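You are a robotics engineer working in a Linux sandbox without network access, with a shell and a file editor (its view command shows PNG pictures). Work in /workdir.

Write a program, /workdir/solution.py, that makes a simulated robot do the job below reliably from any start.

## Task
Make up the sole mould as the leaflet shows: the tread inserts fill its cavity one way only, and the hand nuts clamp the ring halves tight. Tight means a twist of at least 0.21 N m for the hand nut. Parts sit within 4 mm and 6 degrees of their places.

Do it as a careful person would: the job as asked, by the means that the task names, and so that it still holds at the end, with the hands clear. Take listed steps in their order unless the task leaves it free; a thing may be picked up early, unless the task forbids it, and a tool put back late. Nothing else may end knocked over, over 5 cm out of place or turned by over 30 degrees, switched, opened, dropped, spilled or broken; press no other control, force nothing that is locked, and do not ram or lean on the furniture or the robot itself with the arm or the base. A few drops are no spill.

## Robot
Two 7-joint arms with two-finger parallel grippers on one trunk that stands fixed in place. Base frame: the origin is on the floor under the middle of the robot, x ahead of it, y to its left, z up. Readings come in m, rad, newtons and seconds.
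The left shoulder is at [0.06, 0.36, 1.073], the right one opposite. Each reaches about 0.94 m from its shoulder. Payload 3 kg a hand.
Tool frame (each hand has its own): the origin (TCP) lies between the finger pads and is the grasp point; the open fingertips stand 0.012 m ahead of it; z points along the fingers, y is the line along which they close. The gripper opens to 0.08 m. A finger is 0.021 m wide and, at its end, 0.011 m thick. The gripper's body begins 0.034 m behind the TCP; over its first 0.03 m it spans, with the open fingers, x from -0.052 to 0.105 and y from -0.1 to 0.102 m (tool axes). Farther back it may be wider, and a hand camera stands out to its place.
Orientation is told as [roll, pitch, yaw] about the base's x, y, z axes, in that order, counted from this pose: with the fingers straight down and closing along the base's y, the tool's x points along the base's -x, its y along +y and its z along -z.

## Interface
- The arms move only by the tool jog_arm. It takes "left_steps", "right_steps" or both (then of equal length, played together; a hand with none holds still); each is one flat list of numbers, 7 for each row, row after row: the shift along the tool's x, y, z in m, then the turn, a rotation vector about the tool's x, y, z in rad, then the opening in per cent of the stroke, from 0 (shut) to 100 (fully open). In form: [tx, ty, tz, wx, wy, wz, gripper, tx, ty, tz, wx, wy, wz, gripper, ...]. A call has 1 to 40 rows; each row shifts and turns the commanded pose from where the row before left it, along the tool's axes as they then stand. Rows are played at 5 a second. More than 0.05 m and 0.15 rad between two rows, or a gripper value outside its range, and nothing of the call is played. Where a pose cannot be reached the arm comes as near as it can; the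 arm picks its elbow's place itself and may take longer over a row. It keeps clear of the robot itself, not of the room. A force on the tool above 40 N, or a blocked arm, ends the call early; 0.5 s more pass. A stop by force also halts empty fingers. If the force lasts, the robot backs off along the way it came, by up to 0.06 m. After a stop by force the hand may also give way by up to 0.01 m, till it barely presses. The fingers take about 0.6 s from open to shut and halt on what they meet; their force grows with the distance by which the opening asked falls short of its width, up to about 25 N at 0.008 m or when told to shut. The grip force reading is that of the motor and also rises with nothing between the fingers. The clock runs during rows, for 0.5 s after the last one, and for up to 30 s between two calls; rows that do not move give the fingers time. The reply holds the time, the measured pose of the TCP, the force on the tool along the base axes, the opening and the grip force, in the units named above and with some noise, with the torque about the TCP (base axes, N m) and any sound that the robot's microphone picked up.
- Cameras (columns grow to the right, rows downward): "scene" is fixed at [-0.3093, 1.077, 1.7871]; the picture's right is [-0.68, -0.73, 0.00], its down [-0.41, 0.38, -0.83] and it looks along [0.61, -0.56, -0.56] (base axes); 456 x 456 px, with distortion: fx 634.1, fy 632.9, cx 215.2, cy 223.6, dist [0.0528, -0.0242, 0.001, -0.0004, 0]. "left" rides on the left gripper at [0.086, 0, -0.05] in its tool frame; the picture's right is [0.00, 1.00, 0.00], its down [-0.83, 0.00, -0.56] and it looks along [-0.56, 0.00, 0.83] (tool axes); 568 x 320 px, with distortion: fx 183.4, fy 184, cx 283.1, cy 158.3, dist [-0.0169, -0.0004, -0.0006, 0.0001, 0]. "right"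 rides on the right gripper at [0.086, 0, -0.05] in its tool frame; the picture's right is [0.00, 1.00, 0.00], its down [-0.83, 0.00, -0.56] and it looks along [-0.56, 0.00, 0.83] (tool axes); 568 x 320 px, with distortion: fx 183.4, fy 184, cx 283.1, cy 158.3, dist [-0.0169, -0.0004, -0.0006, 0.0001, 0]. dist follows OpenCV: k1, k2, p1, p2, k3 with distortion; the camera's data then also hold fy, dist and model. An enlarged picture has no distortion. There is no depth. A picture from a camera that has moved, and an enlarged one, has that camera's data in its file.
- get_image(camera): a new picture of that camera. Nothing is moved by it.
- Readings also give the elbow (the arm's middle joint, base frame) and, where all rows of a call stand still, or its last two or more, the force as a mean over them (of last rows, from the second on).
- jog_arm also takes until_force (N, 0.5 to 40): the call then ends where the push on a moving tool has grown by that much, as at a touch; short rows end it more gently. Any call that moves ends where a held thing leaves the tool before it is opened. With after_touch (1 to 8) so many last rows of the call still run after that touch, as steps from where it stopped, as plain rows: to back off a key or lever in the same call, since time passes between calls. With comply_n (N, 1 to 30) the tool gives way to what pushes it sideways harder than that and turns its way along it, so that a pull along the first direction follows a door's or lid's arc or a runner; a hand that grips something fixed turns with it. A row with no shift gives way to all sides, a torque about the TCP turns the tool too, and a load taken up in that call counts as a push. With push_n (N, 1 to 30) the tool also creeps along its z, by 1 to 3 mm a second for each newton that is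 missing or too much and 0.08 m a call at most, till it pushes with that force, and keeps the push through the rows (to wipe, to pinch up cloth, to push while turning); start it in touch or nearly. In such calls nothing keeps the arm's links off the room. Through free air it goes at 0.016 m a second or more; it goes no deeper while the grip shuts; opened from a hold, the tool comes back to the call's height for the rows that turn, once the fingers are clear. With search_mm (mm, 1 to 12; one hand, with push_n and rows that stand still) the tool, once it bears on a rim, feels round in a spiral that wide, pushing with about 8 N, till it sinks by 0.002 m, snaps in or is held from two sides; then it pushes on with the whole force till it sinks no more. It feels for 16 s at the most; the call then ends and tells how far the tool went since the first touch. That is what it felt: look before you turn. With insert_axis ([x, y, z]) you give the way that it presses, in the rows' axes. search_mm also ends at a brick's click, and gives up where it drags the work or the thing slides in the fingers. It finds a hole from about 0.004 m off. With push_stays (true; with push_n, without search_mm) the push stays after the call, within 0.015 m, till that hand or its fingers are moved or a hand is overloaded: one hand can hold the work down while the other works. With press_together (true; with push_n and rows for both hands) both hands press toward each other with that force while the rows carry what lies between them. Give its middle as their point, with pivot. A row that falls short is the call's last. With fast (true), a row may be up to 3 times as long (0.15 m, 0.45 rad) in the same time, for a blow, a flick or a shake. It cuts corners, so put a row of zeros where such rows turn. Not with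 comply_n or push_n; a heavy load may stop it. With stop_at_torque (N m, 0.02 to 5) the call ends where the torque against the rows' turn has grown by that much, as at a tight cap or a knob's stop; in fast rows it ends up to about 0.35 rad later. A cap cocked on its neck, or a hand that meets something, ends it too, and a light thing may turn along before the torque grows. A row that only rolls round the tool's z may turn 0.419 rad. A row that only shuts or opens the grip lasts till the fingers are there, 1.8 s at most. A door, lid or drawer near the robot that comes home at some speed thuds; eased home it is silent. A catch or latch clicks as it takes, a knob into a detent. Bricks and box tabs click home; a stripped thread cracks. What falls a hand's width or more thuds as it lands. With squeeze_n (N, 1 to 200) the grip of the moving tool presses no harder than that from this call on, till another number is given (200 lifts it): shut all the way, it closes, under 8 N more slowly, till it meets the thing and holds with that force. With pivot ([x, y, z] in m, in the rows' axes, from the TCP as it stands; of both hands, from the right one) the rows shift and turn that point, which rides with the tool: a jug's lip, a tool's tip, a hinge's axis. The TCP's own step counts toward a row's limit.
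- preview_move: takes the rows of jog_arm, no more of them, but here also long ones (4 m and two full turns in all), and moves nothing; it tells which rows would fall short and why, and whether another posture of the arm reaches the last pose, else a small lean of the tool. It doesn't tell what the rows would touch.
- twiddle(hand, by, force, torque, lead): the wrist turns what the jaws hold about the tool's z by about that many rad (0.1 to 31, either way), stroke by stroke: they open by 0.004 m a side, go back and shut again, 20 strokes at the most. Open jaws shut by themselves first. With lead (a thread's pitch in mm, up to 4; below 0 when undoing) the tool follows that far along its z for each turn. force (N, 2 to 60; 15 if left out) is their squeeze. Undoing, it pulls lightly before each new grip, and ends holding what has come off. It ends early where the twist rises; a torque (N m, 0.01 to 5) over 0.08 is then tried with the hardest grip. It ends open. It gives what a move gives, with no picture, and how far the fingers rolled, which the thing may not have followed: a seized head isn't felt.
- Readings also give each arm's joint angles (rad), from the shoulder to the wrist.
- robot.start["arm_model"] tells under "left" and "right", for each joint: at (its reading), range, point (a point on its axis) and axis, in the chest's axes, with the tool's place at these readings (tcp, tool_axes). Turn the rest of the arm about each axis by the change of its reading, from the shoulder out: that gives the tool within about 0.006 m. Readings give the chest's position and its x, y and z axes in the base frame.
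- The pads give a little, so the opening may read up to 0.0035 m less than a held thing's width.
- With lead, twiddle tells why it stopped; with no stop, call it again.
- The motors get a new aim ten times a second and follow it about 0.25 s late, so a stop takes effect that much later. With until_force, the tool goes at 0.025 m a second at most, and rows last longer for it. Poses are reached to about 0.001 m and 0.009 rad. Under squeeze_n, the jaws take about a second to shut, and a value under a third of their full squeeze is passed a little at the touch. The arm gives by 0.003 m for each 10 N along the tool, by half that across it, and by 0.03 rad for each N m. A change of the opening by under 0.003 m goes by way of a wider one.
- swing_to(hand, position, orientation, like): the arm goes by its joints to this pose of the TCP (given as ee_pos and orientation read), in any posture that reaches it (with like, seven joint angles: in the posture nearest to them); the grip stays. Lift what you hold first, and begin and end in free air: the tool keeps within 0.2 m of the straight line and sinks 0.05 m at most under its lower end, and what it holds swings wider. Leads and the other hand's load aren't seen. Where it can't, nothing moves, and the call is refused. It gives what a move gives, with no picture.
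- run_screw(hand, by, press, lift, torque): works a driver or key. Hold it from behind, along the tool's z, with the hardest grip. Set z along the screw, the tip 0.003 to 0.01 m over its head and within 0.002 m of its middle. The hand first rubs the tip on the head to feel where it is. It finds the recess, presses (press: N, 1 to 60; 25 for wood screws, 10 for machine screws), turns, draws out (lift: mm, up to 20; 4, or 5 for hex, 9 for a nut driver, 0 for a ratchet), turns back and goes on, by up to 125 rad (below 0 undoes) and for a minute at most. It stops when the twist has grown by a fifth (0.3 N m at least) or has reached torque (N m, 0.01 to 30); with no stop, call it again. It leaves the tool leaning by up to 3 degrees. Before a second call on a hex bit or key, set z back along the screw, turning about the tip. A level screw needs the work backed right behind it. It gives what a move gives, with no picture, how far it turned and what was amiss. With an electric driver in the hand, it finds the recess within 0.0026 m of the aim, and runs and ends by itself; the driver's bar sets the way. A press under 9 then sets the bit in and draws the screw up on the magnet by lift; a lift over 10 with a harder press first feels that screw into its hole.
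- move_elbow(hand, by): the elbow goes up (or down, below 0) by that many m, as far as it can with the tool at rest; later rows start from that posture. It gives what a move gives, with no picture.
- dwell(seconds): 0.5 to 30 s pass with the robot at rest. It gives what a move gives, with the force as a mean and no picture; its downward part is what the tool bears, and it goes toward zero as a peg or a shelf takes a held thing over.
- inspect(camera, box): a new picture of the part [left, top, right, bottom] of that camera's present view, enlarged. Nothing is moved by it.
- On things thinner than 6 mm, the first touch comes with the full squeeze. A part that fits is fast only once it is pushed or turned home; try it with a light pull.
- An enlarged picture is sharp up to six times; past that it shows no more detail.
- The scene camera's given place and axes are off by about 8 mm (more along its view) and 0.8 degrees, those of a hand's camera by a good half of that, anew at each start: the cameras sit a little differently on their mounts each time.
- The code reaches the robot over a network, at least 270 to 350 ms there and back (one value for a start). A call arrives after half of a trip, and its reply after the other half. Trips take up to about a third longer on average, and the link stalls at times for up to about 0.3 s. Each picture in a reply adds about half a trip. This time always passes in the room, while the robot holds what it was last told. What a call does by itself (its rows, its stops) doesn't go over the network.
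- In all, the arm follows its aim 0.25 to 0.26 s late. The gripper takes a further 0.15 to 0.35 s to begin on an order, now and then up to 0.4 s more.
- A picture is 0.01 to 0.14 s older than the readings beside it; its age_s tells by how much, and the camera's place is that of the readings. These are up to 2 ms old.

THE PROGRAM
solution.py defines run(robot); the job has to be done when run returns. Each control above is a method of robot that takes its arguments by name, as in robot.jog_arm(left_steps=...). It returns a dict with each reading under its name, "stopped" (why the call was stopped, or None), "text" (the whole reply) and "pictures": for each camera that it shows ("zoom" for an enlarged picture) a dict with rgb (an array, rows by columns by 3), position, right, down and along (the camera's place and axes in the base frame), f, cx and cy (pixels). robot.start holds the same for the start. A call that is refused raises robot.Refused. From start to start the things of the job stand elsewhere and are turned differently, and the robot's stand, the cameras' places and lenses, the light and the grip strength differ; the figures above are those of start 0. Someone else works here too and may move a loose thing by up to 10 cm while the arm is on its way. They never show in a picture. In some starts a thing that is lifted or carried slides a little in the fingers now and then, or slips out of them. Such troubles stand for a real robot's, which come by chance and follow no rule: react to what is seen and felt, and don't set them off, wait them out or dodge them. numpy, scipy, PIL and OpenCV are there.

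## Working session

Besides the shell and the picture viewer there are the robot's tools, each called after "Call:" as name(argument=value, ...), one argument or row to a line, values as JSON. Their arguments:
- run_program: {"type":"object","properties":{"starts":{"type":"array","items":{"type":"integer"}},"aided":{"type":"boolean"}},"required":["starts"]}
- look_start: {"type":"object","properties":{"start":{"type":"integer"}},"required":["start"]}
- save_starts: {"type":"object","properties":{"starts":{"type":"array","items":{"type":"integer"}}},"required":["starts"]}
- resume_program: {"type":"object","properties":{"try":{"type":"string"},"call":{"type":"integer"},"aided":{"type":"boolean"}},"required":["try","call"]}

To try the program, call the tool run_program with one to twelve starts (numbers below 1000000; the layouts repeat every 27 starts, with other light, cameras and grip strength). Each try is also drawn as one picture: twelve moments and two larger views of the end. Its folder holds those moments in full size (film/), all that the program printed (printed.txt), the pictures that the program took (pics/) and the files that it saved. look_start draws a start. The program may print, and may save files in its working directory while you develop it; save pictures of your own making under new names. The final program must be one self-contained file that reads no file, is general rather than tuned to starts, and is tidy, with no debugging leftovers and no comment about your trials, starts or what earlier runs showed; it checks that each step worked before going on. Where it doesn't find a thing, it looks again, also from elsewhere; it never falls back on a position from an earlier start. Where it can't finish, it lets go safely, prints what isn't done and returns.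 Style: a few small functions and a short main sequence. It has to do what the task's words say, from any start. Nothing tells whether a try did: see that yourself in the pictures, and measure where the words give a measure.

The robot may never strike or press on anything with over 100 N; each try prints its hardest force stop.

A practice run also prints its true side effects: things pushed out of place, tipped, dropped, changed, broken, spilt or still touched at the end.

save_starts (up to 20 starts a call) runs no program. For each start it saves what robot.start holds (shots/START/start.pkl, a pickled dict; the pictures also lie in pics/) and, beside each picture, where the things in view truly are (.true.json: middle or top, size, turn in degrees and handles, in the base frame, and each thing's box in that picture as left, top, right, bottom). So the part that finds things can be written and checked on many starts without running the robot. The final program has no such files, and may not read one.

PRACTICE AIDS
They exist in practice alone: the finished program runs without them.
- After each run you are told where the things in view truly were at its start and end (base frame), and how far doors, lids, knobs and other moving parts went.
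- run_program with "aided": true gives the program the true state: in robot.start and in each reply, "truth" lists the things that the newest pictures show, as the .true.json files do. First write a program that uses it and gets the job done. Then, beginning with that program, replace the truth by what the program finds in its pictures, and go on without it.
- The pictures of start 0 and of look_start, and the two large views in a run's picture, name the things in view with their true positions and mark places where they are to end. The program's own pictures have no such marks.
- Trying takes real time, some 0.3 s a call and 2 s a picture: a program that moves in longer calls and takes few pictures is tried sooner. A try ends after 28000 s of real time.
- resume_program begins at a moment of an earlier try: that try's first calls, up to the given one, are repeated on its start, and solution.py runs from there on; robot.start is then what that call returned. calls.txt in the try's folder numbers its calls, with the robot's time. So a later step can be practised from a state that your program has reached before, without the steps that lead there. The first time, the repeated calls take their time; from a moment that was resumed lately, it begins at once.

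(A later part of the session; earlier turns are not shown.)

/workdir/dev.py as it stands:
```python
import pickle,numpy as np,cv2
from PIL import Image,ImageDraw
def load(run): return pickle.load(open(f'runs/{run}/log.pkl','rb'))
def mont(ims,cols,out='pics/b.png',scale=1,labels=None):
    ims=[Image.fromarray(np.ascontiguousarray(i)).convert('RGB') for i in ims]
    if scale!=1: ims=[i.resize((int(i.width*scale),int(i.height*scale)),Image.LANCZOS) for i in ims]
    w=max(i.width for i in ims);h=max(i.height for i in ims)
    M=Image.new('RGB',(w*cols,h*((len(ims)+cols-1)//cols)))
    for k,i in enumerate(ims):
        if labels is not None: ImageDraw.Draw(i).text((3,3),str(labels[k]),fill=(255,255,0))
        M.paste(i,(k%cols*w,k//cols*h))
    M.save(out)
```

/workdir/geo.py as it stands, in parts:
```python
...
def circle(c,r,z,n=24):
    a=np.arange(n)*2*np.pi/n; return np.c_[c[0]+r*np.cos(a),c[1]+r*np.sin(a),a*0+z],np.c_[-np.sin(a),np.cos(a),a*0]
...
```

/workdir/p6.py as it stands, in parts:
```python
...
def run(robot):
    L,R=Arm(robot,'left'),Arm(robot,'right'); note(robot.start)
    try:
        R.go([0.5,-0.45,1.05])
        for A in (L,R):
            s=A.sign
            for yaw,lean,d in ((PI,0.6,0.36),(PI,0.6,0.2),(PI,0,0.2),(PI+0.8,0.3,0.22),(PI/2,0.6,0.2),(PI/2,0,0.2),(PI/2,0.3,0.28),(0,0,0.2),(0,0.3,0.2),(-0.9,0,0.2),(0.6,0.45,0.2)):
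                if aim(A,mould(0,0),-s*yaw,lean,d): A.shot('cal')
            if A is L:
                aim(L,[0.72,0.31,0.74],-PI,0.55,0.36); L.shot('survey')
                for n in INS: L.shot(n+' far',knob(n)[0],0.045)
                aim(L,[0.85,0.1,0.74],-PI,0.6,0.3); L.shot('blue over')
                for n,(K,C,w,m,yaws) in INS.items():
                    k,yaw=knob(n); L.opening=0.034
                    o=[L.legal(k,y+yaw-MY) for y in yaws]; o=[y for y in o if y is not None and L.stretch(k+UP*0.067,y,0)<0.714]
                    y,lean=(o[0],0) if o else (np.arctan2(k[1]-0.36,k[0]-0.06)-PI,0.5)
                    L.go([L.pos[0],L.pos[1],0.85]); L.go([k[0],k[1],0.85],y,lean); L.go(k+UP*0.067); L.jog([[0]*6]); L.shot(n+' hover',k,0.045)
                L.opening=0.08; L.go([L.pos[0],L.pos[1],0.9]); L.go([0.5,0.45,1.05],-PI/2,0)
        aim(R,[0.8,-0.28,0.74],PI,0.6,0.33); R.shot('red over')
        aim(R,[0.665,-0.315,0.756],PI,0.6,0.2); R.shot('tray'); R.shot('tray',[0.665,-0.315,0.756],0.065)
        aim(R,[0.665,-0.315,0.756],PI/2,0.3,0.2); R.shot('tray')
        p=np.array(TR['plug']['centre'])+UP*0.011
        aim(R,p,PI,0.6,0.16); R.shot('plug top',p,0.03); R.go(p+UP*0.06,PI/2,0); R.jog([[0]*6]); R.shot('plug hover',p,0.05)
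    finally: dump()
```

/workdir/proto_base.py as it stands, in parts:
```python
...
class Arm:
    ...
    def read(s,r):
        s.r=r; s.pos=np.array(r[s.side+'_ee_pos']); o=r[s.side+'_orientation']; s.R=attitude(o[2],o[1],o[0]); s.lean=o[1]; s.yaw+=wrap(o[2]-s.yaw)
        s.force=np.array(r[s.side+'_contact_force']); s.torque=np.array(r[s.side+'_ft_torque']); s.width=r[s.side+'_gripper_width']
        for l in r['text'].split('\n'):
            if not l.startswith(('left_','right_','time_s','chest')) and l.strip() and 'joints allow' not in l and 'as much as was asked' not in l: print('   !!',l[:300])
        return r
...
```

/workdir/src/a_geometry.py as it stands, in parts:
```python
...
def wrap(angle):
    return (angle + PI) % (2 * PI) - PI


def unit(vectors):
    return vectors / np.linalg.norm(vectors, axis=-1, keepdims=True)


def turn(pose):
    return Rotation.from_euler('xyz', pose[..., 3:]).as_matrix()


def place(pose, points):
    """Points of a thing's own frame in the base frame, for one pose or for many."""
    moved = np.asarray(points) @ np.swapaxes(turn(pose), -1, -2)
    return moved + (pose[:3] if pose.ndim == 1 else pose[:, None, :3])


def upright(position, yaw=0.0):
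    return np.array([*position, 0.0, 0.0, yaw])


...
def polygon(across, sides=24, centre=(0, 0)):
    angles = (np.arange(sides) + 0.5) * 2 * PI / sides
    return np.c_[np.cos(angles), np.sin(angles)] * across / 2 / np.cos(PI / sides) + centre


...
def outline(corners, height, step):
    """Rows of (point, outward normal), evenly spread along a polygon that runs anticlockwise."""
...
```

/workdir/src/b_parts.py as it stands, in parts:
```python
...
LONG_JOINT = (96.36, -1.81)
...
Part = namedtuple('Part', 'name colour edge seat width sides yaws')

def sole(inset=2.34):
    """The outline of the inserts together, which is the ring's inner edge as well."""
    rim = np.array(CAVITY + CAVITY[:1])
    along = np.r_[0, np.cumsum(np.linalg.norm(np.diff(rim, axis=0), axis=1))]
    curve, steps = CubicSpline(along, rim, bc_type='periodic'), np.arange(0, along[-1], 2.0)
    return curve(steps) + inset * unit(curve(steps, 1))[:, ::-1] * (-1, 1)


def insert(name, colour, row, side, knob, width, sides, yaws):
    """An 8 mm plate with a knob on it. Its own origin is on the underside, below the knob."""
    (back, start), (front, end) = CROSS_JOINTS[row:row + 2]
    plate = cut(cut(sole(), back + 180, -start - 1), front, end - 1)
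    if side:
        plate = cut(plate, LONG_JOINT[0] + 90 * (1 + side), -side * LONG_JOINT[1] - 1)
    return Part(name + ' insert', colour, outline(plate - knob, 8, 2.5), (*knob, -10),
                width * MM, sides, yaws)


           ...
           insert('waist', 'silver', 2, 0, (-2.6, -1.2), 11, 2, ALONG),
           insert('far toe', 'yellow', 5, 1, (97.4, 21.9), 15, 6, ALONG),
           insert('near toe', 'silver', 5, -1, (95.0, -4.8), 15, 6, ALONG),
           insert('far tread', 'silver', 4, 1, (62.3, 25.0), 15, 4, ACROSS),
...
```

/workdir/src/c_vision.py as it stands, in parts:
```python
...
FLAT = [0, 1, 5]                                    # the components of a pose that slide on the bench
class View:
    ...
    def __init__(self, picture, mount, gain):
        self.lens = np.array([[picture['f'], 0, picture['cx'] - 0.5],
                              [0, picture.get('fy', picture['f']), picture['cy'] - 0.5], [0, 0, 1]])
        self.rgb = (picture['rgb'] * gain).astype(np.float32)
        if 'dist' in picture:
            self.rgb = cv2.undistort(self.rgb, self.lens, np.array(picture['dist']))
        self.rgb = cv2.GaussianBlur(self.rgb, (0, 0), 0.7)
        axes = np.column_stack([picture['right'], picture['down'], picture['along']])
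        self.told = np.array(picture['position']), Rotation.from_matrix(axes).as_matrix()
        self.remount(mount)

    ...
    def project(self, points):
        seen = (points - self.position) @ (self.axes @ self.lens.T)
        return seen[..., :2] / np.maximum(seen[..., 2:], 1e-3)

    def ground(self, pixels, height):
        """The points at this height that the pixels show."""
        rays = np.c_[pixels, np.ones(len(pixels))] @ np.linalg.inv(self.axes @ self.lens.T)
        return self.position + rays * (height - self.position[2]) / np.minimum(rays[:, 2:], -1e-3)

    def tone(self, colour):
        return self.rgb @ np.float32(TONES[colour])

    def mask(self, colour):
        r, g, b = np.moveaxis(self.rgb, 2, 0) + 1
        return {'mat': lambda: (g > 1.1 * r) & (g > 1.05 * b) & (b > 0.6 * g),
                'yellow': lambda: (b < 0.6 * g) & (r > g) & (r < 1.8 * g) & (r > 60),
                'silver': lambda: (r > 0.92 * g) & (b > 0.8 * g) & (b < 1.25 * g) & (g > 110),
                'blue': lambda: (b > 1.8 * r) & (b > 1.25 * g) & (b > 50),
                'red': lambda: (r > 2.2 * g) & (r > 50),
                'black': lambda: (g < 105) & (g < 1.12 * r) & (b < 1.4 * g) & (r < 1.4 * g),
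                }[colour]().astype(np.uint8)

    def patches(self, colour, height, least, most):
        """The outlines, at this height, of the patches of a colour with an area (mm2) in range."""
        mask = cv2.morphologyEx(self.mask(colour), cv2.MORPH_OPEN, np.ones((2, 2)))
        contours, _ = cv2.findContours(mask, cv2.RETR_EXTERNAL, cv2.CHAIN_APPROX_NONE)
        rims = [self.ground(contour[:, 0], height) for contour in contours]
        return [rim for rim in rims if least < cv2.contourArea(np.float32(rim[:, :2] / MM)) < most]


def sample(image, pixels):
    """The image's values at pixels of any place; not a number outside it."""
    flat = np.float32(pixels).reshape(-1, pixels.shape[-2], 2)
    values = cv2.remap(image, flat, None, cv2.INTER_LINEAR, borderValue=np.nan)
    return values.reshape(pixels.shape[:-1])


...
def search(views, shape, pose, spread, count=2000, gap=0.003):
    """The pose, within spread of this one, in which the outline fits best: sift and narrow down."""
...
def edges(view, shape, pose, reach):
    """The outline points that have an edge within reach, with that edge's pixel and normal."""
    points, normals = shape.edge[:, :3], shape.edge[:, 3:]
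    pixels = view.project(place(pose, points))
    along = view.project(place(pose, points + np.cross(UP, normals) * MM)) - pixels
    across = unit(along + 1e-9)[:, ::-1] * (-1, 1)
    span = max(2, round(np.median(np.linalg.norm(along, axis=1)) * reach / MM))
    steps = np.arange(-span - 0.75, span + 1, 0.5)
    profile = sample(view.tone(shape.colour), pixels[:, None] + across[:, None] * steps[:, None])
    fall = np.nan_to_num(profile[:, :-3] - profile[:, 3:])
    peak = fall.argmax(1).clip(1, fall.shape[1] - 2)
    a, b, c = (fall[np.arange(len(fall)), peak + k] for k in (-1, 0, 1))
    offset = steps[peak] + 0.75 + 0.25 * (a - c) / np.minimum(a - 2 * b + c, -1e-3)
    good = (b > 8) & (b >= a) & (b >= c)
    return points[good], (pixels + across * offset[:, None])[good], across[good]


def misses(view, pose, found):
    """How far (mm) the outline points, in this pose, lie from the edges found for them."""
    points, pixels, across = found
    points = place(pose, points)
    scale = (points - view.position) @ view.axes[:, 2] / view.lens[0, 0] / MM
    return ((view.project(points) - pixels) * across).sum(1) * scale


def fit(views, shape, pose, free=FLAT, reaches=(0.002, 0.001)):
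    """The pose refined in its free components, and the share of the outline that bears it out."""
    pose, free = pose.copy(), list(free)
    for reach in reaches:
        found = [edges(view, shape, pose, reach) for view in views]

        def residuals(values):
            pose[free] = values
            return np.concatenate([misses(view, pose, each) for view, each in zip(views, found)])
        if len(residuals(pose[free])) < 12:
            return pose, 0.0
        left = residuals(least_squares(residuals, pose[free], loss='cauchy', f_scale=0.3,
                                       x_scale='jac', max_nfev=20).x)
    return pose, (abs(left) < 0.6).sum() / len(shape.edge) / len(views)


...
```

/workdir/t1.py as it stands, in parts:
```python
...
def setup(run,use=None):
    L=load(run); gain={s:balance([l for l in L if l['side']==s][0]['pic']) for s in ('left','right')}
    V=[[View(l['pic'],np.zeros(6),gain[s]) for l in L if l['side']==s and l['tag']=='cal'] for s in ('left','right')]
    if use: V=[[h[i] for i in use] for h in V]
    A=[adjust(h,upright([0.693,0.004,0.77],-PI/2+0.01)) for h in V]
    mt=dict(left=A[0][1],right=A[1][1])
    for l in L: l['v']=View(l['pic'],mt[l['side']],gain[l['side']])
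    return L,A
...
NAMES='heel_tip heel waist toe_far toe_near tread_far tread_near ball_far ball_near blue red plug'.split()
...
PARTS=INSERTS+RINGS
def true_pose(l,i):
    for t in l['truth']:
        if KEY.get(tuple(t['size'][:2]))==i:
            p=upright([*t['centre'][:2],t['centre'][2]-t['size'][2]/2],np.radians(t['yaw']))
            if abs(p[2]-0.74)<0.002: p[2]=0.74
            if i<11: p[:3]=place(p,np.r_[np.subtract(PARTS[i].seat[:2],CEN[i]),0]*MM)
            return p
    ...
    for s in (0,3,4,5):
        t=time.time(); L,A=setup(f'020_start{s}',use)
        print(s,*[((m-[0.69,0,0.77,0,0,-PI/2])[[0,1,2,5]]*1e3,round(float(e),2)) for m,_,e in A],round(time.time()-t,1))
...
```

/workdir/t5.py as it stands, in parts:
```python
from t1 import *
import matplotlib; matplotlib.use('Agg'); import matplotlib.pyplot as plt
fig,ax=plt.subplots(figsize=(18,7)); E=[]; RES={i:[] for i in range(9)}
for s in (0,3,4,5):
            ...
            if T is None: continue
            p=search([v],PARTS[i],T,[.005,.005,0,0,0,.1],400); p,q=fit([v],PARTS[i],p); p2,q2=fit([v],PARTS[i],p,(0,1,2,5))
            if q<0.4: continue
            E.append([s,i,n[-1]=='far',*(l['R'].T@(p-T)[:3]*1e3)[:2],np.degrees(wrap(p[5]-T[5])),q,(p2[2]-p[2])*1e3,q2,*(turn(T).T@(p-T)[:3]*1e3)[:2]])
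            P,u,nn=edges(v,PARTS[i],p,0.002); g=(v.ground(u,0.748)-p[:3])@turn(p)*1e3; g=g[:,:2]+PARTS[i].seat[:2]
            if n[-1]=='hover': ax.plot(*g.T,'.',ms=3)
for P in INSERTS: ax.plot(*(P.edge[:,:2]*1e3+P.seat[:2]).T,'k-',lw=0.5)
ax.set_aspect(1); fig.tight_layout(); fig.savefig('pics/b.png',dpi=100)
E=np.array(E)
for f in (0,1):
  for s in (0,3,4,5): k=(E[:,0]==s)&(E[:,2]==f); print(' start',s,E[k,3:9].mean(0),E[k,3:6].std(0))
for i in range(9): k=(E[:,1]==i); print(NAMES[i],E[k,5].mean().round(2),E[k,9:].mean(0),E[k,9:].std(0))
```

```bash
cd /workdir && python3 - <<'EOF'
s=open('t5.py').read()
s=s.replace("import matplotlib; matplotlib.use('Agg'); import matplotlib.pyplot as plt\nfig,ax=plt.subplots(figsize=(18,7)); ","IM=np.full((640,1800,3),255,np.uint8); px=lambda g:np.int32(np.round(g*[7,-7]+[900,350]))\n")
s=s.replace("ax.plot(*g.T,'.',ms=3)","[cv2.circle(IM,tuple(map(int,c)),2,{0:(255,0,0),3:(0,160,0),4:(0,0,255),5:(200,0,200)}[s],-1) for c in px(g)]")
s=s.replace("ax.plot(*(P.edge[:,:2]*1e3+P.seat[:2]).T,'k-',lw=0.5)","cv2.polylines(IM,[px(P.edge[:,:2]*1e3+P.seat[:2])],True,(0,0,0),1,cv2.LINE_AA)")
s=s.replace("ax.set_aspect(1); fig.tight_layout(); fig.savefig('pics/b.png',dpi=100)","mont([IM],1)")
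open('t5.py','w').write(s)
EOF
python3 t5.py
```

```text
0 (array([0.78, 0.46, 3.5 ]), 0.19) (array([-0.89,  0.97, -0.59]), 0.18)
3 (array([-0.02,  1.  , -3.72]), 0.17) (array([-0.77,  0.12, -1.64]), 0.19)
4 (array([-0.98,  0.29, -5.77]), 0.16) (array([ 0.04, -1.29,  2.05]), 0.16)
5 (array([ 1.13, -0.14, -4.58]), 0.19) (array([-0.68,  0.6 ,  2.18]), 0.21)
 start 0 [ 0.43 -0.26  0.16  0.75  2.63  0.89] [1.03 1.23 0.73]
 start 3 [ 0.87  0.08 -0.59  0.79  2.21  0.97] [0.87 0.74 1.08]
 start 4 [ 1.07  0.49 -0.37  0.71  3.1   0.93] [2.46 0.93 0.57]
 start 5 [-0.42 -0.2  -0.53  0.69  2.67  0.93] [1.37 1.25 0.78]
 start 0 [-0.52 -2.04  0.47  0.89  4.53  0.95] [0.93 1.06 0.37]
 start 3 [-0.61 -2.71 -0.16  0.92  2.62  0.95] [0.53 0.76 0.5 ]
 start 4 [-0.66  0.37 -0.44  0.85  5.67  0.95] [0.7  0.6  0.73]
 start 5 [ 0.49  0.2  -0.16  0.83  6.16  0.98] [0.65 0.76 0.66]
heel_tip -0.89 [1.23 0.75] [1.36 0.89]
heel -0.44 [-0.85  0.38] [1.3  1.31]
waist -0.25 [-0.79 -1.19] [0.77 1.07]
toe_far 0.61 [-0.73 -1.18] [1.64 1.54]
toe_near -0.04 [-0.74 -1.61] [1.45 1.44]
tread_far -0.14 [ 0.63 -0.38] [1.21 0.93]
tread_near -0.24 [-0.41  1.02] [0.73 0.57]
ball_far -0.0 [-1.02 -0.19] [1.03 1.26]
ball_near -0.39 [-1.07  0.42] [1.5  1.13]
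```

View /workdir/pics/b.png

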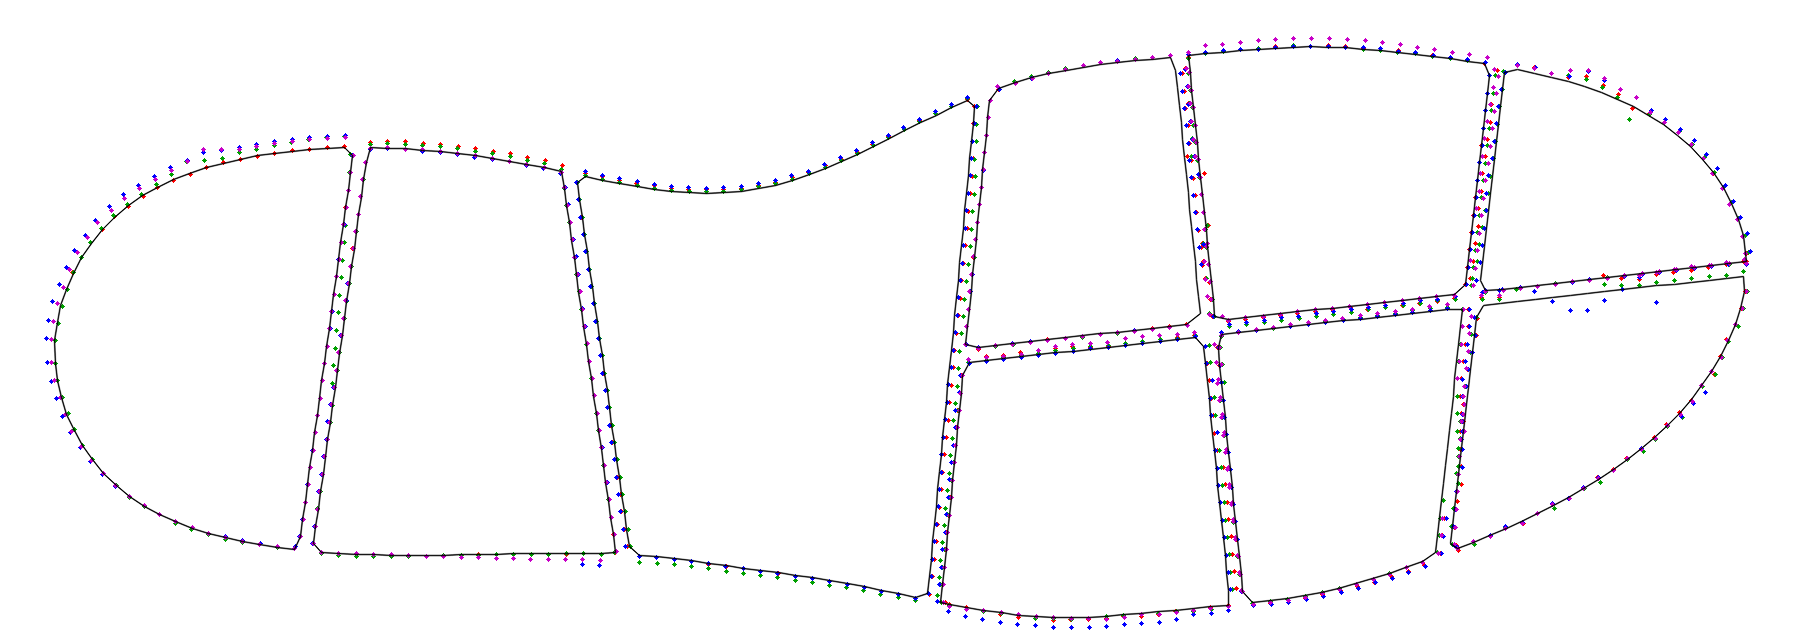

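```bash
cd /workdir && python3 - <<'EOF'
s=open('src/b_parts.py').read()
s=s.replace("def sole(inset=2.34)","def sole(inset=1.9)").replace("-start - 1), front, end - 1)","-start - 0.55), front, end - 0.55)").replace("-side * LONG_JOINT[1] - 1)","-side * LONG_JOINT[1] - 0.55)").replace("outline(plate - knob, 8, 2.5)","outline(plate - knob, 7.4, 2.5)")
open('src/b_parts.py','w').write(s)
s=open('t5.py').read()
s=s.replace("0.748)","0.7474)").replace("*(turn(T).T@(p-T)[:3]*1e3)[:2]])","*(turn(T).T@(p-T)[:3]*1e3)[:2],*((p-T)[:2]*1e3)])").replace("E[k,3:6].std(0))","E[k,3:6].std(0),'base',E[k,11:].mean(0),E[k,11:].std(0))").replace("E[k,9:].mean(0),E[k,9:].std(0)","E[k,9:11].mean(0),E[k,9:11].std(0)")
open('t5.py','w').write(s)
EOF
python3 t5.py
```

```text
0 (array([0.78, 0.46, 3.5 ]), 0.19) (array([-0.89,  0.97, -0.59]), 0.18)
3 (array([-0.02,  1.  , -3.72]), 0.17) (array([-0.77,  0.12, -1.64]), 0.19)
4 (array([-0.98,  0.29, -5.77]), 0.16) (array([ 0.04, -1.29,  2.05]), 0.16)
5 (array([ 1.13, -0.14, -4.58]), 0.19) (array([-0.68,  0.6 ,  2.18]), 0.21)
 start 0 [0.08 0.12 0.27 0.95 0.17 0.93] [0.79 1.04 0.39] base [0.3  0.43] [1.04 0.61]
 start 3 [ 0.31 -0.07 -0.38  0.96 -0.06  0.96] [0.84 0.84 0.34] base [-0.14  0.28] [0.78 0.89]
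 start 4 [ 0.53  0.48 -0.42  0.92  0.82  0.92] [2.1  0.93 0.56] base [-1.96  0.15] [1.07 1.  ]
 start 5 [-1.17 -0.05 -0.43  0.86  0.95  0.94] [1.06 1.13 0.5 ] base [ 1.1  -0.03] [1.17 1.09]
 start 0 [-0.62 -1.91  0.43  0.87 -3.11  0.97] [0.92 1.1  0.47] base [-0.73  1.91] [1.07 1.1 ]
 start 3 [-0.77 -2.77 -0.13  0.82 -5.46  0.95] [0.59 0.63 0.43] base [-0.91  2.77] [0.69 0.63]
 start 4 [-0.65  0.16 -0.28  0.93 -2.25  0.95] [0.71 0.46 0.31] base [-0.76 -0.16] [0.83 0.46]
 start 5 [ 0.46  0.32 -0.16  0.98 -1.16  0.97] [0.71 0.71 0.5 ] base [ 0.54 -0.32] [0.83 0.71]
heel_tip -0.24 [1.08 0.98] [1.35 0.69]
heel -0.48 [-0.83  0.5 ] [1.37 1.25]
waist -0.17 [-0.5  -0.95] [0.95 0.94]
toe_far 0.68 [-1.   -0.82] [1.34 1.7 ]
toe_near -0.2 [-0.5  -1.14] [1.1  1.25]
tread_far -0.06 [ 0.82 -0.35] [1.07 1.02]
tread_near -0.41 [-0.14  0.99] [1.03 0.7 ]
ball_far -0.12 [-0.57 -0.19] [1.24 1.28]
ball_near -0.3 [-0.93  0.42] [1.63 1.06]
```

View /workdir/pics/b.png

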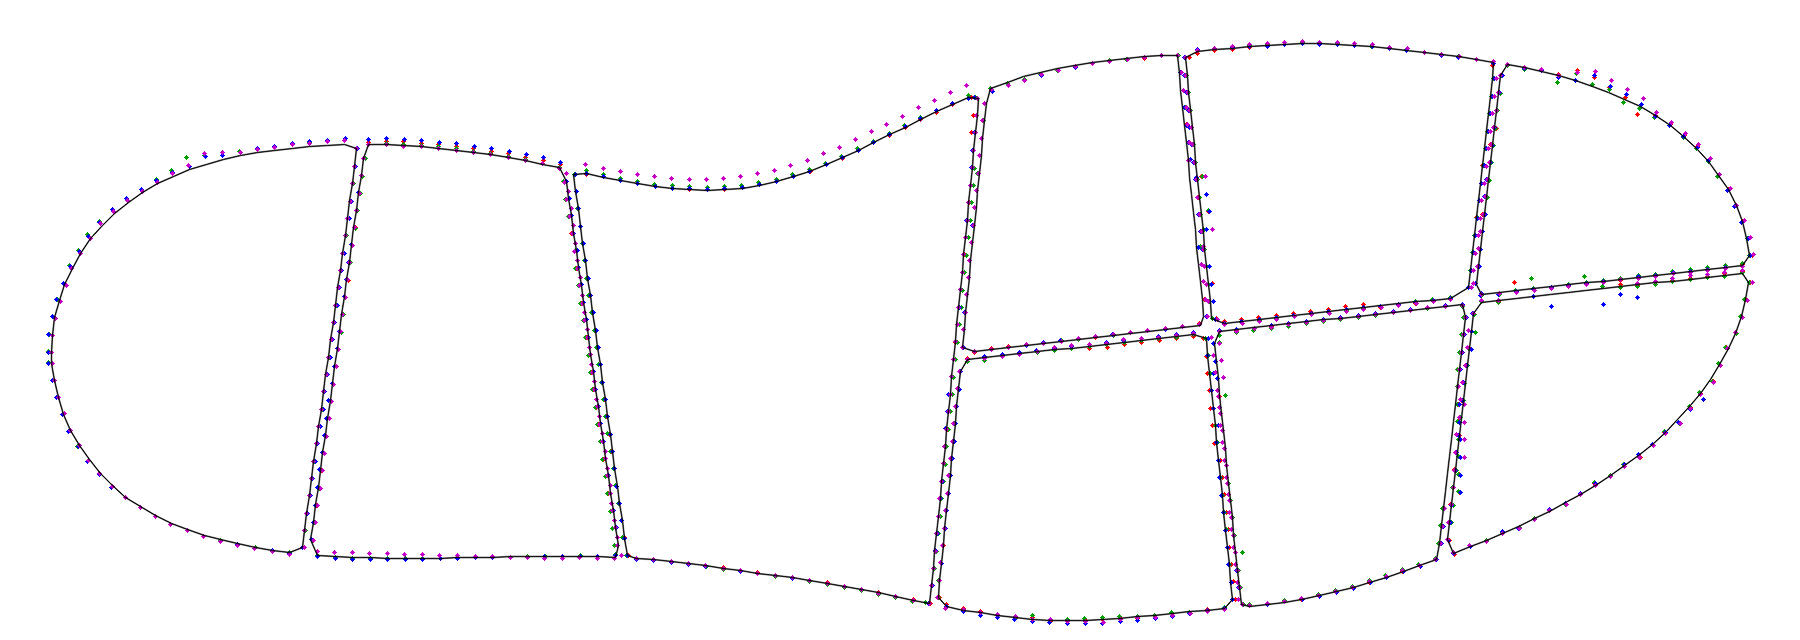

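```bash
cd /workdir && cat > t6.py <<'EOF'
from t1 import *
ims=[]
for s in (0,3,4,5):
    L,A=setup(f'020_start{s}',[1,2,3,4,6,7])
    W=[l for l in L if l['tag']=='survey'][0]; v=W['v']; im=np.uint8(v.rgb.clip(0,255)*0.6)
    for c,col in (('silver',(255,255,255)),('yellow',(255,255,0)),('black',(120,0,120)),('blue',(0,0,255)),('red',(255,0,0)),('mat',(0,90,0))): im[v.mask(c)>0]=col
    for c in ('silver','yellow'):
        for r in v.patches(c,0.75,300,5000): cv2.circle(im,tuple(np.int32(v.project(r.mean(0)))),4,(255,0,0),-1)
    ims.append(im); t=time.time()
    for l in L:
        n=l['tag'].split()
        if n[-1]=='far':
            i=NAMES.index(n[0]); T=true_pose(l,i); v=l['v']
            if T is None: print('no truth',n); continue
            c=place(T,PARTS[i].edge[:,:3].mean(0)*[1,1,0])+[.003,-.002,0]; out=[]
            for j,P in enumerate(INSERTS):
                if P.colour!=PARTS[i].colour: continue
                r=0.008+np.linalg.norm(P.edge[:,:2].mean(0))
                p=search([v],P,upright(c),[r,r,0,0,0,PI],4000); p,q=fit([v],P,p); out.append((round(q,2),j,round(np.degrees(wrap(p[5]-T[5])))))
            out.sort(reverse=True); ok=out[0][1]==i and abs(out[0][2])<4
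            print(n[0],'ok' if ok else 'BAD %d'%i,'%.2f/%.2f'%(out[0][0],out[1][0]),out[:3] if not ok else '',end=' | ')
    print(round(time.time()-t,1))
mont(ims,2,scale=1.4)
EOF
python3 t6.py
```

```text
heel_tip ok 1.00/0.39  | heel ok 0.71/0.54  | waist ok 0.74/0.40  | toe_far ok 1.00/0.51  | toe_near ok 0.93/0.49  | tread_far ok 0.87/0.69  | tread_near ok 0.88/0.77  | ball_far ok 0.86/0.60  | ball_near ok 1.00/0.61  | 7.0
heel_tip ok 1.00/0.39  | heel ok 0.68/0.39  | waist ok 0.66/0.36  | toe_far ok 0.73/0.50  | toe_near ok 0.95/0.49  | tread_far ok 0.79/0.64  | tread_near BAD 6 0.89/0.75 [(np.float64(0.89), 7, 179), (np.float64(0.75), 6, 0), (np.float64(0.49), 3, -77)] | ball_far ok 0.93/0.56  | ball_near ok 0.92/0.75  | 7.3
heel_tip ok 1.00/0.39  | heel ok 0.75/0.53  | waist ok 0.99/0.40  | toe_far ok 1.00/0.50  | toe_near ok 1.00/0.48  | tread_far ok 1.00/0.56  | tread_near ok 1.00/0.91  | ball_far ok 0.70/0.45  | ball_near ok 0.98/0.67  | 7.8
heel_tip ok 1.00/0.39  | heel ok 0.97/0.52  | waist ok 0.81/0.48  | toe_far ok 0.98/0.51  | toe_near ok 0.91/0.49  | tread_far ok 1.00/0.56  | tread_near ok 1.00/0.66  | ball_far ok 1.00/0.56  | ball_near ok 1.00/0.62  | 7.4
```

View /workdir/pics/b.png

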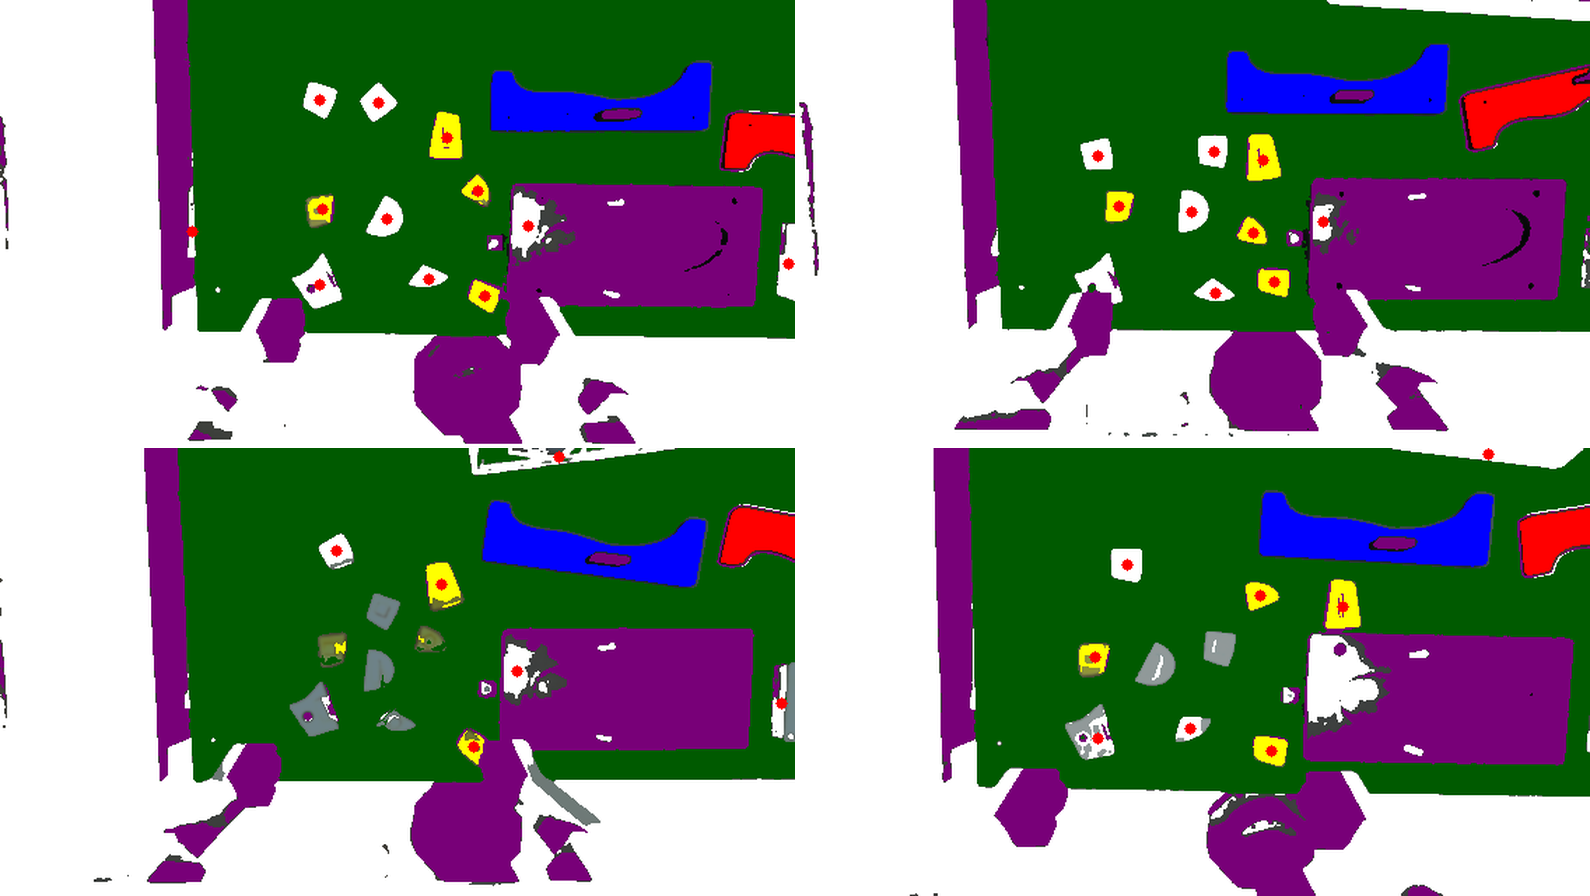

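```bash
cd /workdir && python3 - <<'EOF'
s=open('src/b_parts.py').read()
s=s.replace("""    return Part(name + ' insert', colour, outline(plate - knob, 7.4, 2.5), (*knob, -10),
                width * MM, sides, yaws)""","""    top = box(width, 31) if sides == 2 else polygon(width, sides, first=0)
    edge = np.r_[outline(plate - knob, 7.4, 2.5), outline(top, 20.4, 2)]
    return Part(name + ' insert', colour, edge, (*knob, -10), width * MM, sides, yaws)""").replace(", first=0","")
open('src/b_parts.py','w').write(s)
s=open('src/c_vision.py').read()
s=s.replace("(picture['rgb'] * gain).astype(np.float32)","np.float32(np.minimum(picture['rgb'] * gain, 255 * np.min(gain)))")
s=s.replace("(b < 0.6 * g) & (r > g) & (r < 1.8 * g) & (r > 60)","(b < 0.7 * g) & (r > 0.95 * g) & (r < 1.8 * g) & (r > 60)")
open('src/c_vision.py','w').write(s)
s=open('t5.py').read()
s=s.replace("g=(v.ground(u,0.7474)-p[:3])","g=(v.ground(u,P[:,2:]+0.74)-p[:3])").replace("cv2.polylines(IM,[px(P.edge[:,:2]*1e3+P.seat[:2])],True,(0,0,0),1,cv2.LINE_AA)","cv2.polylines(IM,[px(P.edge[k,:2]*1e3+P.seat[:2]) for k in (P.edge[:,2]<0.01,P.edge[:,2]>0.01)],True,(0,0,0),1,cv2.LINE_AA)").replace("if n[-1]=='hover': [","if 1: [").replace("{0:(255,0,0),3:(0,160,0),4:(0,0,255),5:(200,0,200)}[s]","(255,0,0) if n[-1]=='far' else (0,0,255)").replace("p,q=fit([v],PARTS[i],p);","p,q=fit([v],PARTS[i],p,FLAT if n[-1]=='hover' else (0,1,2,5));").replace("P[:,2:]+0.74","P[:,2:]+p[2]")
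open('t5.py','w').write(s)
s=open('t6.py').read()
s=s.replace("p,q=fit([v],P,p); out.append((round(q,2)","p,q=fit([v],P,p,(0,1,2,5)); out.append((round(float(q),2)").replace("mont(ims,2,scale=1.4)","").replace("n[-1]=='far'","n[-1] in('far','hover') and n[0]!='plug'").replace("print(n[0],'ok' if ok else 'BAD %d'%i,","print(i,'' if ok else 'BAD',")
open('t6.py','w').write(s)
EOF
python3 t6.py; python3 t5.py | tail -17 | head -8
```

```text
0  0.93/0.30  | 1  0.85/0.40  | 2  0.82/0.27  | 3  0.81/0.36  | 4  0.83/0.37  | 5  0.77/0.65  | 6  0.90/0.69  | 7  0.84/0.72  | 8  0.83/0.60  | 0  0.29/0.23  | 1  0.79/0.44  | 2  0.81/0.31  | 3  0.68/0.38  | 4  0.73/0.32  | 5  0.78/0.56  | 6  0.76/0.63  | 7  0.80/0.70  | 8  0.84/0.53  | 25.1
0  0.95/0.30  | 1  0.84/0.40  | 2  0.62/0.31  | 3  0.76/0.38  | 4  0.88/0.37  | 5  0.93/0.63  | 6  0.84/0.75  | 7  0.86/0.71  | 8  0.86/0.63  | 0  0.83/0.35  | 1  0.70/0.46  | 2  0.81/0.31  | 3  0.67/0.34  | 4  0.74/0.27  | 5  0.71/0.57  | 6  0.72/0.64  | 7  0.74/0.67  | 8  0.78/0.62  | 19.2
0  0.94/0.27  | 1  0.82/0.38  | 2  0.77/0.29  | 3  0.88/0.42  | 4  0.85/0.37  | 5  0.93/0.62  | 6  0.89/0.73  | 7  0.67/0.60  | 8  0.83/0.67  | 0  0.73/0.35  | 1  0.85/0.44  | 2  0.80/0.30  | 3  0.68/0.32  | 4  0.57/0.31  | 5  0.84/0.63  | 6  0.76/0.60  | 7  0.78/0.69  | 8  0.79/0.58  | 17.5
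0  0.94/0.30  | 1  0.84/0.52  | 2  0.78/0.29  | 3  0.80/0.36  | 4  0.75/0.37  | 5  0.99/0.62  | 6  0.74/0.65  | 7  0.85/0.70  | 8  0.84/0.62  | 0  0.83/0.36  | 1  0.85/0.40  | 2  0.81/0.35  | 3  0.64/0.40  | 4  0.70/0.28  | 5  0.84/0.64  | 6  0.72/0.58  | 7  0.77/0.66  | 8  0.81/0.69  | 17.9
 start 0 [ 0.11  0.17  0.25  0.77 -0.09  0.77] [0.81 1.02 0.39] base [0.28 0.48] [1.05 0.57]
 start 3 [ 0.34 -0.05 -0.33  0.76 -0.18  0.74] [0.84 0.83 0.29] base [-0.16  0.38] [0.75 0.89]
 start 4 [ 0.55  0.51 -0.52  0.75 -0.1   0.76] [2.08 0.97 0.6 ] base [-1.96  0.12] [1.05 1.04]
 start 5 [-1.12  0.   -0.47  0.71  0.78  0.76] [1.09 1.12 0.48] base [1.05 0.01] [1.2  1.07]
 start 0 [-2.47 -1.73  0.44  0.83 -0.03  0.83] [1.78 1.29 0.33] base [-0.73  1.73] [1.7  1.29]
 start 3 [-3.6  -2.38 -0.11  0.84 -0.05  0.84] [1.78 1.48 0.43] base [-0.78  2.4 ] [1.39 1.48]
 start 4 [-2.36  0.08 -0.33  0.85 -0.03  0.84] [1.57 0.75 0.43] base [-0.59 -0.07] [1.59 0.75]
 start 5 [-0.68  0.8  -0.13  0.84  0.03  0.84] [1.4  1.42 0.48] base [ 0.53 -0.78] [1.19 1.42]
```

View /workdir/pics/b.png

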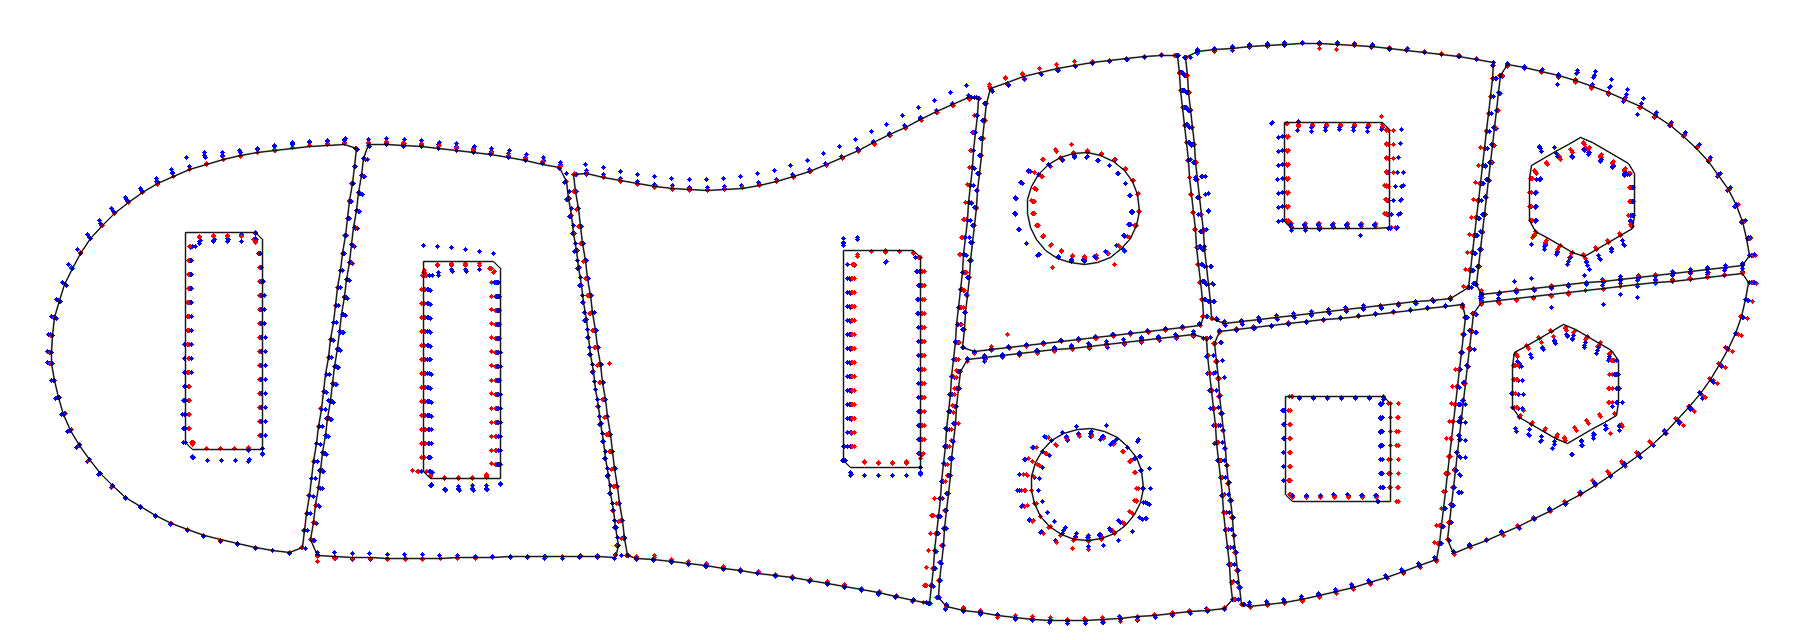

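```bash
cd /workdir && python3 - <<'EOF'
s=open('src/b_parts.py').read()
s=s.replace("""    top = box(width, 31) if sides == 2 else polygon(width, sides)
    edge = np.r_[outline(plate - knob, 7.4, 2.5), outline(top, 20.4, 2)]""","""    top = box(width - 1, 30) if sides == 2 else polygon(width - 1, sides)
    edge = np.r_[outline(plate - knob, 7.4, 2.5), outline(top, 20.6, 1.5)]""")
open('src/b_parts.py','w').write(s)
s=open('src/c_vision.py').read()
old=s[s.index("    steps = np.arange(-span"):s.index("def misses")]
new='''    steps, tone = np.arange(-span - 0.75, span + 1, 0.5), view.tone(shape.colour)
    profile = sample(tone, pixels[:, None] + across[:, None] * steps[:, None])
    fall = np.nan_to_num(profile[:, :-3] - profile[:, 3:])
    peak = fall.argmax(1).clip(1, fall.shape[1] - 2)
    a, b, c = (fall[np.arange(len(fall)), peak + k] for k in (-1, 0, 1))
    offset = steps[peak] + 0.75 + 0.25 * (a - c) / np.minimum(a - 2 * b + c, -1e-3)
    pixels = pixels + across * offset[:, None]
    slant = np.subtract(*sample(tone, pixels + 2 * unit(along + 1e-9) * [[[1]], [[-1]]]))
    good = (b > 6) & (b >= a) & (b >= c) & (abs(slant) < 0.7 * b)
    return points[good], pixels[good], across[good]


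'''
s=s.replace(old,new).replace("(abs(left) < 0.6)","(abs(left) < 0.7)")
open('src/c_vision.py','w').write(s)
EOF
python3 t6.py
```

```text
0  0.93/0.23  | 1  0.92/0.41  | 2  0.71/0.25  | 3  0.89/0.27  | 4  0.83/0.24  | 5  0.88/0.51  | 6  0.94/0.56  | 7  0.92/0.53  | 8  0.91/0.51  | 0  0.33/0.32  | 1  0.79/0.39  | 2  0.85/0.32  | 3  0.65/0.30  | 4  0.74/0.26  | 5  0.88/0.56  | 6  0.85/0.57  | 7  0.78/0.54  | 8  0.88/0.48  | 21.7
0  0.93/0.25  | 1  0.93/0.31  | 2  0.56/0.25  | 3  0.89/0.34  | 4  0.83/0.30  | 5  0.98/0.53  | 6  0.96/0.59  | 7  0.95/0.50  | 8  0.98/0.49  | 0  0.69/0.35  | 1  0.88/0.38  | 2  0.88/0.29  | 3  0.69/0.30  | 4  0.63/0.28  | 5  0.69/0.49  | 6  0.81/0.48  | 7  0.81/0.53  | 8  0.74/0.55  | 19.2
0  0.91/0.24  | 1  0.93/0.39  | 2  0.66/0.26  | 3  0.93/0.33  | 4  0.89/0.20  | 5  0.96/0.45  | 6  0.94/0.57  | 7  0.76/0.39  | 8  0.98/0.56  | 0  0.69/0.31  | 1  0.86/0.38  | 2  0.84/0.26  | 3  0.52/0.28  | 4  0.46/0.21  | 5  0.80/0.54  | 6  0.84/0.56  | 7  0.80/0.53  | 8  0.86/0.39  | 21.2
0  0.93/0.27  | 1  0.70/0.45  | 2  0.67/0.24  | 3  0.88/0.30  | 4  0.89/0.08  | 5  0.96/0.53  | 6  0.95/0.49  | 7  0.93/0.49  | 8  0.90/0.45  | 0  0.78/0.36  | 1  0.88/0.40  | 2  0.87/0.29  | 3  0.62/0.32  | 4  0.57/0.17  | 5  0.80/0.51  | 6  0.81/0.56  | 7  0.73/0.54  | 8  0.77/0.60  | 19.9
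```

```bash
cd /workdir && sed -i 's/(97.4, 21.9)/(97.4, 21.6)/; s/(95.0, -4.8)/(95.0, -5.2)/' src/b_parts.py && cat > t7.py <<'EOF'
from t1 import *
ims=[]
def plan(v,c,half,res=0.00025):
    k=np.arange(-half,half,res); X,Y=np.meshgrid(-k*1.5,-k,indexing='xy')
    g=np.stack([c[0]+Y,c[1]+X/1.5*1.0*1.5,X*0+c[2]],-1); return np.uint8(cv2.remap(v.rgb,np.float32(v.project(g)),None,cv2.INTER_LINEAR).clip(0,255))
for s in (0,3,4,5):
    L,A=setup(f'020_start{s}',[1,2,3,4,6,7]); off=(A[1][0]-[0.69,0,0.77,0,0,0])[:3]
    T=[l for l in L if l['tag']=='tray']; v=T[0]['v']
    for r in v.patches('silver',0.756,8000,30000):
        print(s,'tray',cv2.minAreaRect(np.float32((r-off)[:,:2]*1e3)))
    v=T[1]['v']
    for c,h,a,b in(('black',0.776,400,1500),('blue',0.778,80,600)):
        for r in v.patches(c,h,a,b): print('  ',c,np.array(cv2.minAreaRect(np.float32((r-off)[:,:2]*1e3))[:2]).ravel())
    for l in L:
        if l['tag'] in('blue over','red over'):
            i=9+(l['tag'][0]=='r'); P=PARTS[i]; v=l['v']; Tp=true_pose(l,i)
            for r in v.patches(P.colour,0.75,5000,30000):
                c=r.mean(0); t=time.time(); p=search([v],P,upright([*c[:2],0.74]),[.04,.04,0,0,0,PI],30000,0.008); p,q=fit([v],P,p); p2,q2=fit([v],P,p,range(6))
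                print('  ',P.colour,(p-Tp)*1e3,round(q,2),(p2-p)*1e3,round(q2,2),round(time.time()-t,1))
    ims+=[np.uint8(l['v'].rgb.clip(0,255)) for l in (T[1],L[-2],L[-1])]
mont(ims,3)
EOF
python3 t7.py
```

```text
0 tray ((547.9751586914062, -110.67558288574219), (103.44541931152344, 195.3145294189453), 0.06964174658060074)
0 tray ((555.07080078125, -458.54595947265625), (116.791015625, 337.9043884277344), 0.06964299082756042)
0 tray ((670.804443359375, -316.388427734375), (109.1441879272461, 167.15440368652344), 0.11305884271860123)
   black [ 649.42 -354.26   30.11   31.23]
   black [ 653.97 -271.27   30.09   32.65]
   blue [ 639.38 -313.39   13.06   13.07]
   blue [ 1.17  1.65  0.    0.    0.   -3.87] 0.76 [ 0.02 -1.06  1.12  1.58 23.56 -0.43] 0.77 5.4
   red [  0.16   0.28   0.     0.     0.   -11.13] 0.53 [  0.08  -1.27   3.16 102.04  31.12   5.42] 0.63 3.0
3 tray ((546.2425537109375, -110.5435562133789), (111.07867431640625, 197.5718994140625), 0.7484421730041504)
3 tray ((551.8091430664062, -451.8677062988281), (117.6192855834961, 339.0709533691406), 0.24665862321853638)
3 tray ((670.0391845703125, -316.30340576171875), (170.1884765625, 110.64495086669922), 89.74371337890625)
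   black [ 650.37 -264.52   29.52   31.74]
   blue [ 643.06 -307.82   13.13   13.14]
   blue [0.7  0.45 0.   0.   0.   0.95] 0.61 [  0.01   0.89   0.17  -2.06 -15.97  -1.12] 0.64 2.6
   red [0.59 0.5  0.   0.   0.   7.24] 0.42 [-1.07  0.01  3.58 92.48 -4.24 -2.72] 0.68 2.7
4 tray ((546.2498168945312, -122.9644775390625), (97.07984924316406, 188.1347198486328), 0.6264569163322449)
4 tray ((556.944091796875, -449.55560302734375), (111.93986511230469, 323.79510498046875), 0.552396297454834)
4 tray ((670.180419921875, -316.60626220703125), (168.9442138671875, 109.58810424804688), 89.88914489746094)
   black [ 642.41 -366.97   29.62   31.72]
   black [ 655.77 -275.29   30.61   30.15]
   blue [ 662.99 -329.01   12.93   12.93]
   blue [-1.52  0.48  0.    0.    0.    1.53] 0.56 [-0.41 -3.16 -0.43  1.49 34.96  1.4 ] 0.68 2.8
   red [ 1.38 -0.85  0.    0.    0.    9.31] 0.44 [ -0.59   0.77   3.98 118.02  -5.87  -2.99] 0.67 2.7
5 tray ((545.9545288085938, -114.0815200805664), (91.65955352783203, 188.6081085205078), 0.7860214114189148)
5 tray ((557.8123168945312, -446.5291442871094), (106.25198364257812, 314.22308349609375), 0.7859941124916077)
5 tray ((669.5908203125, -314.61724853515625), (109.77059173583984, 168.2030029296875), 0.1954810619354248)
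   black [ 637.41 -361.47   31.77   29.73]
   black [ 650.03 -265.54   29.13   31.67]
   blue [ 649.23 -308.56   12.96   13.22]
   blue [-0.17  0.57  0.    0.    0.   -8.48] 0.62 [-0.11 -0.85 -0.25 -6.43 10.14  0.42] 0.6 3.4
   red [-2.17  1.56  0.    0.    0.   -1.12] 0.46 [ 0.77  0.66  1.77 97.22 -6.76  4.65] 0.67 2.8
```

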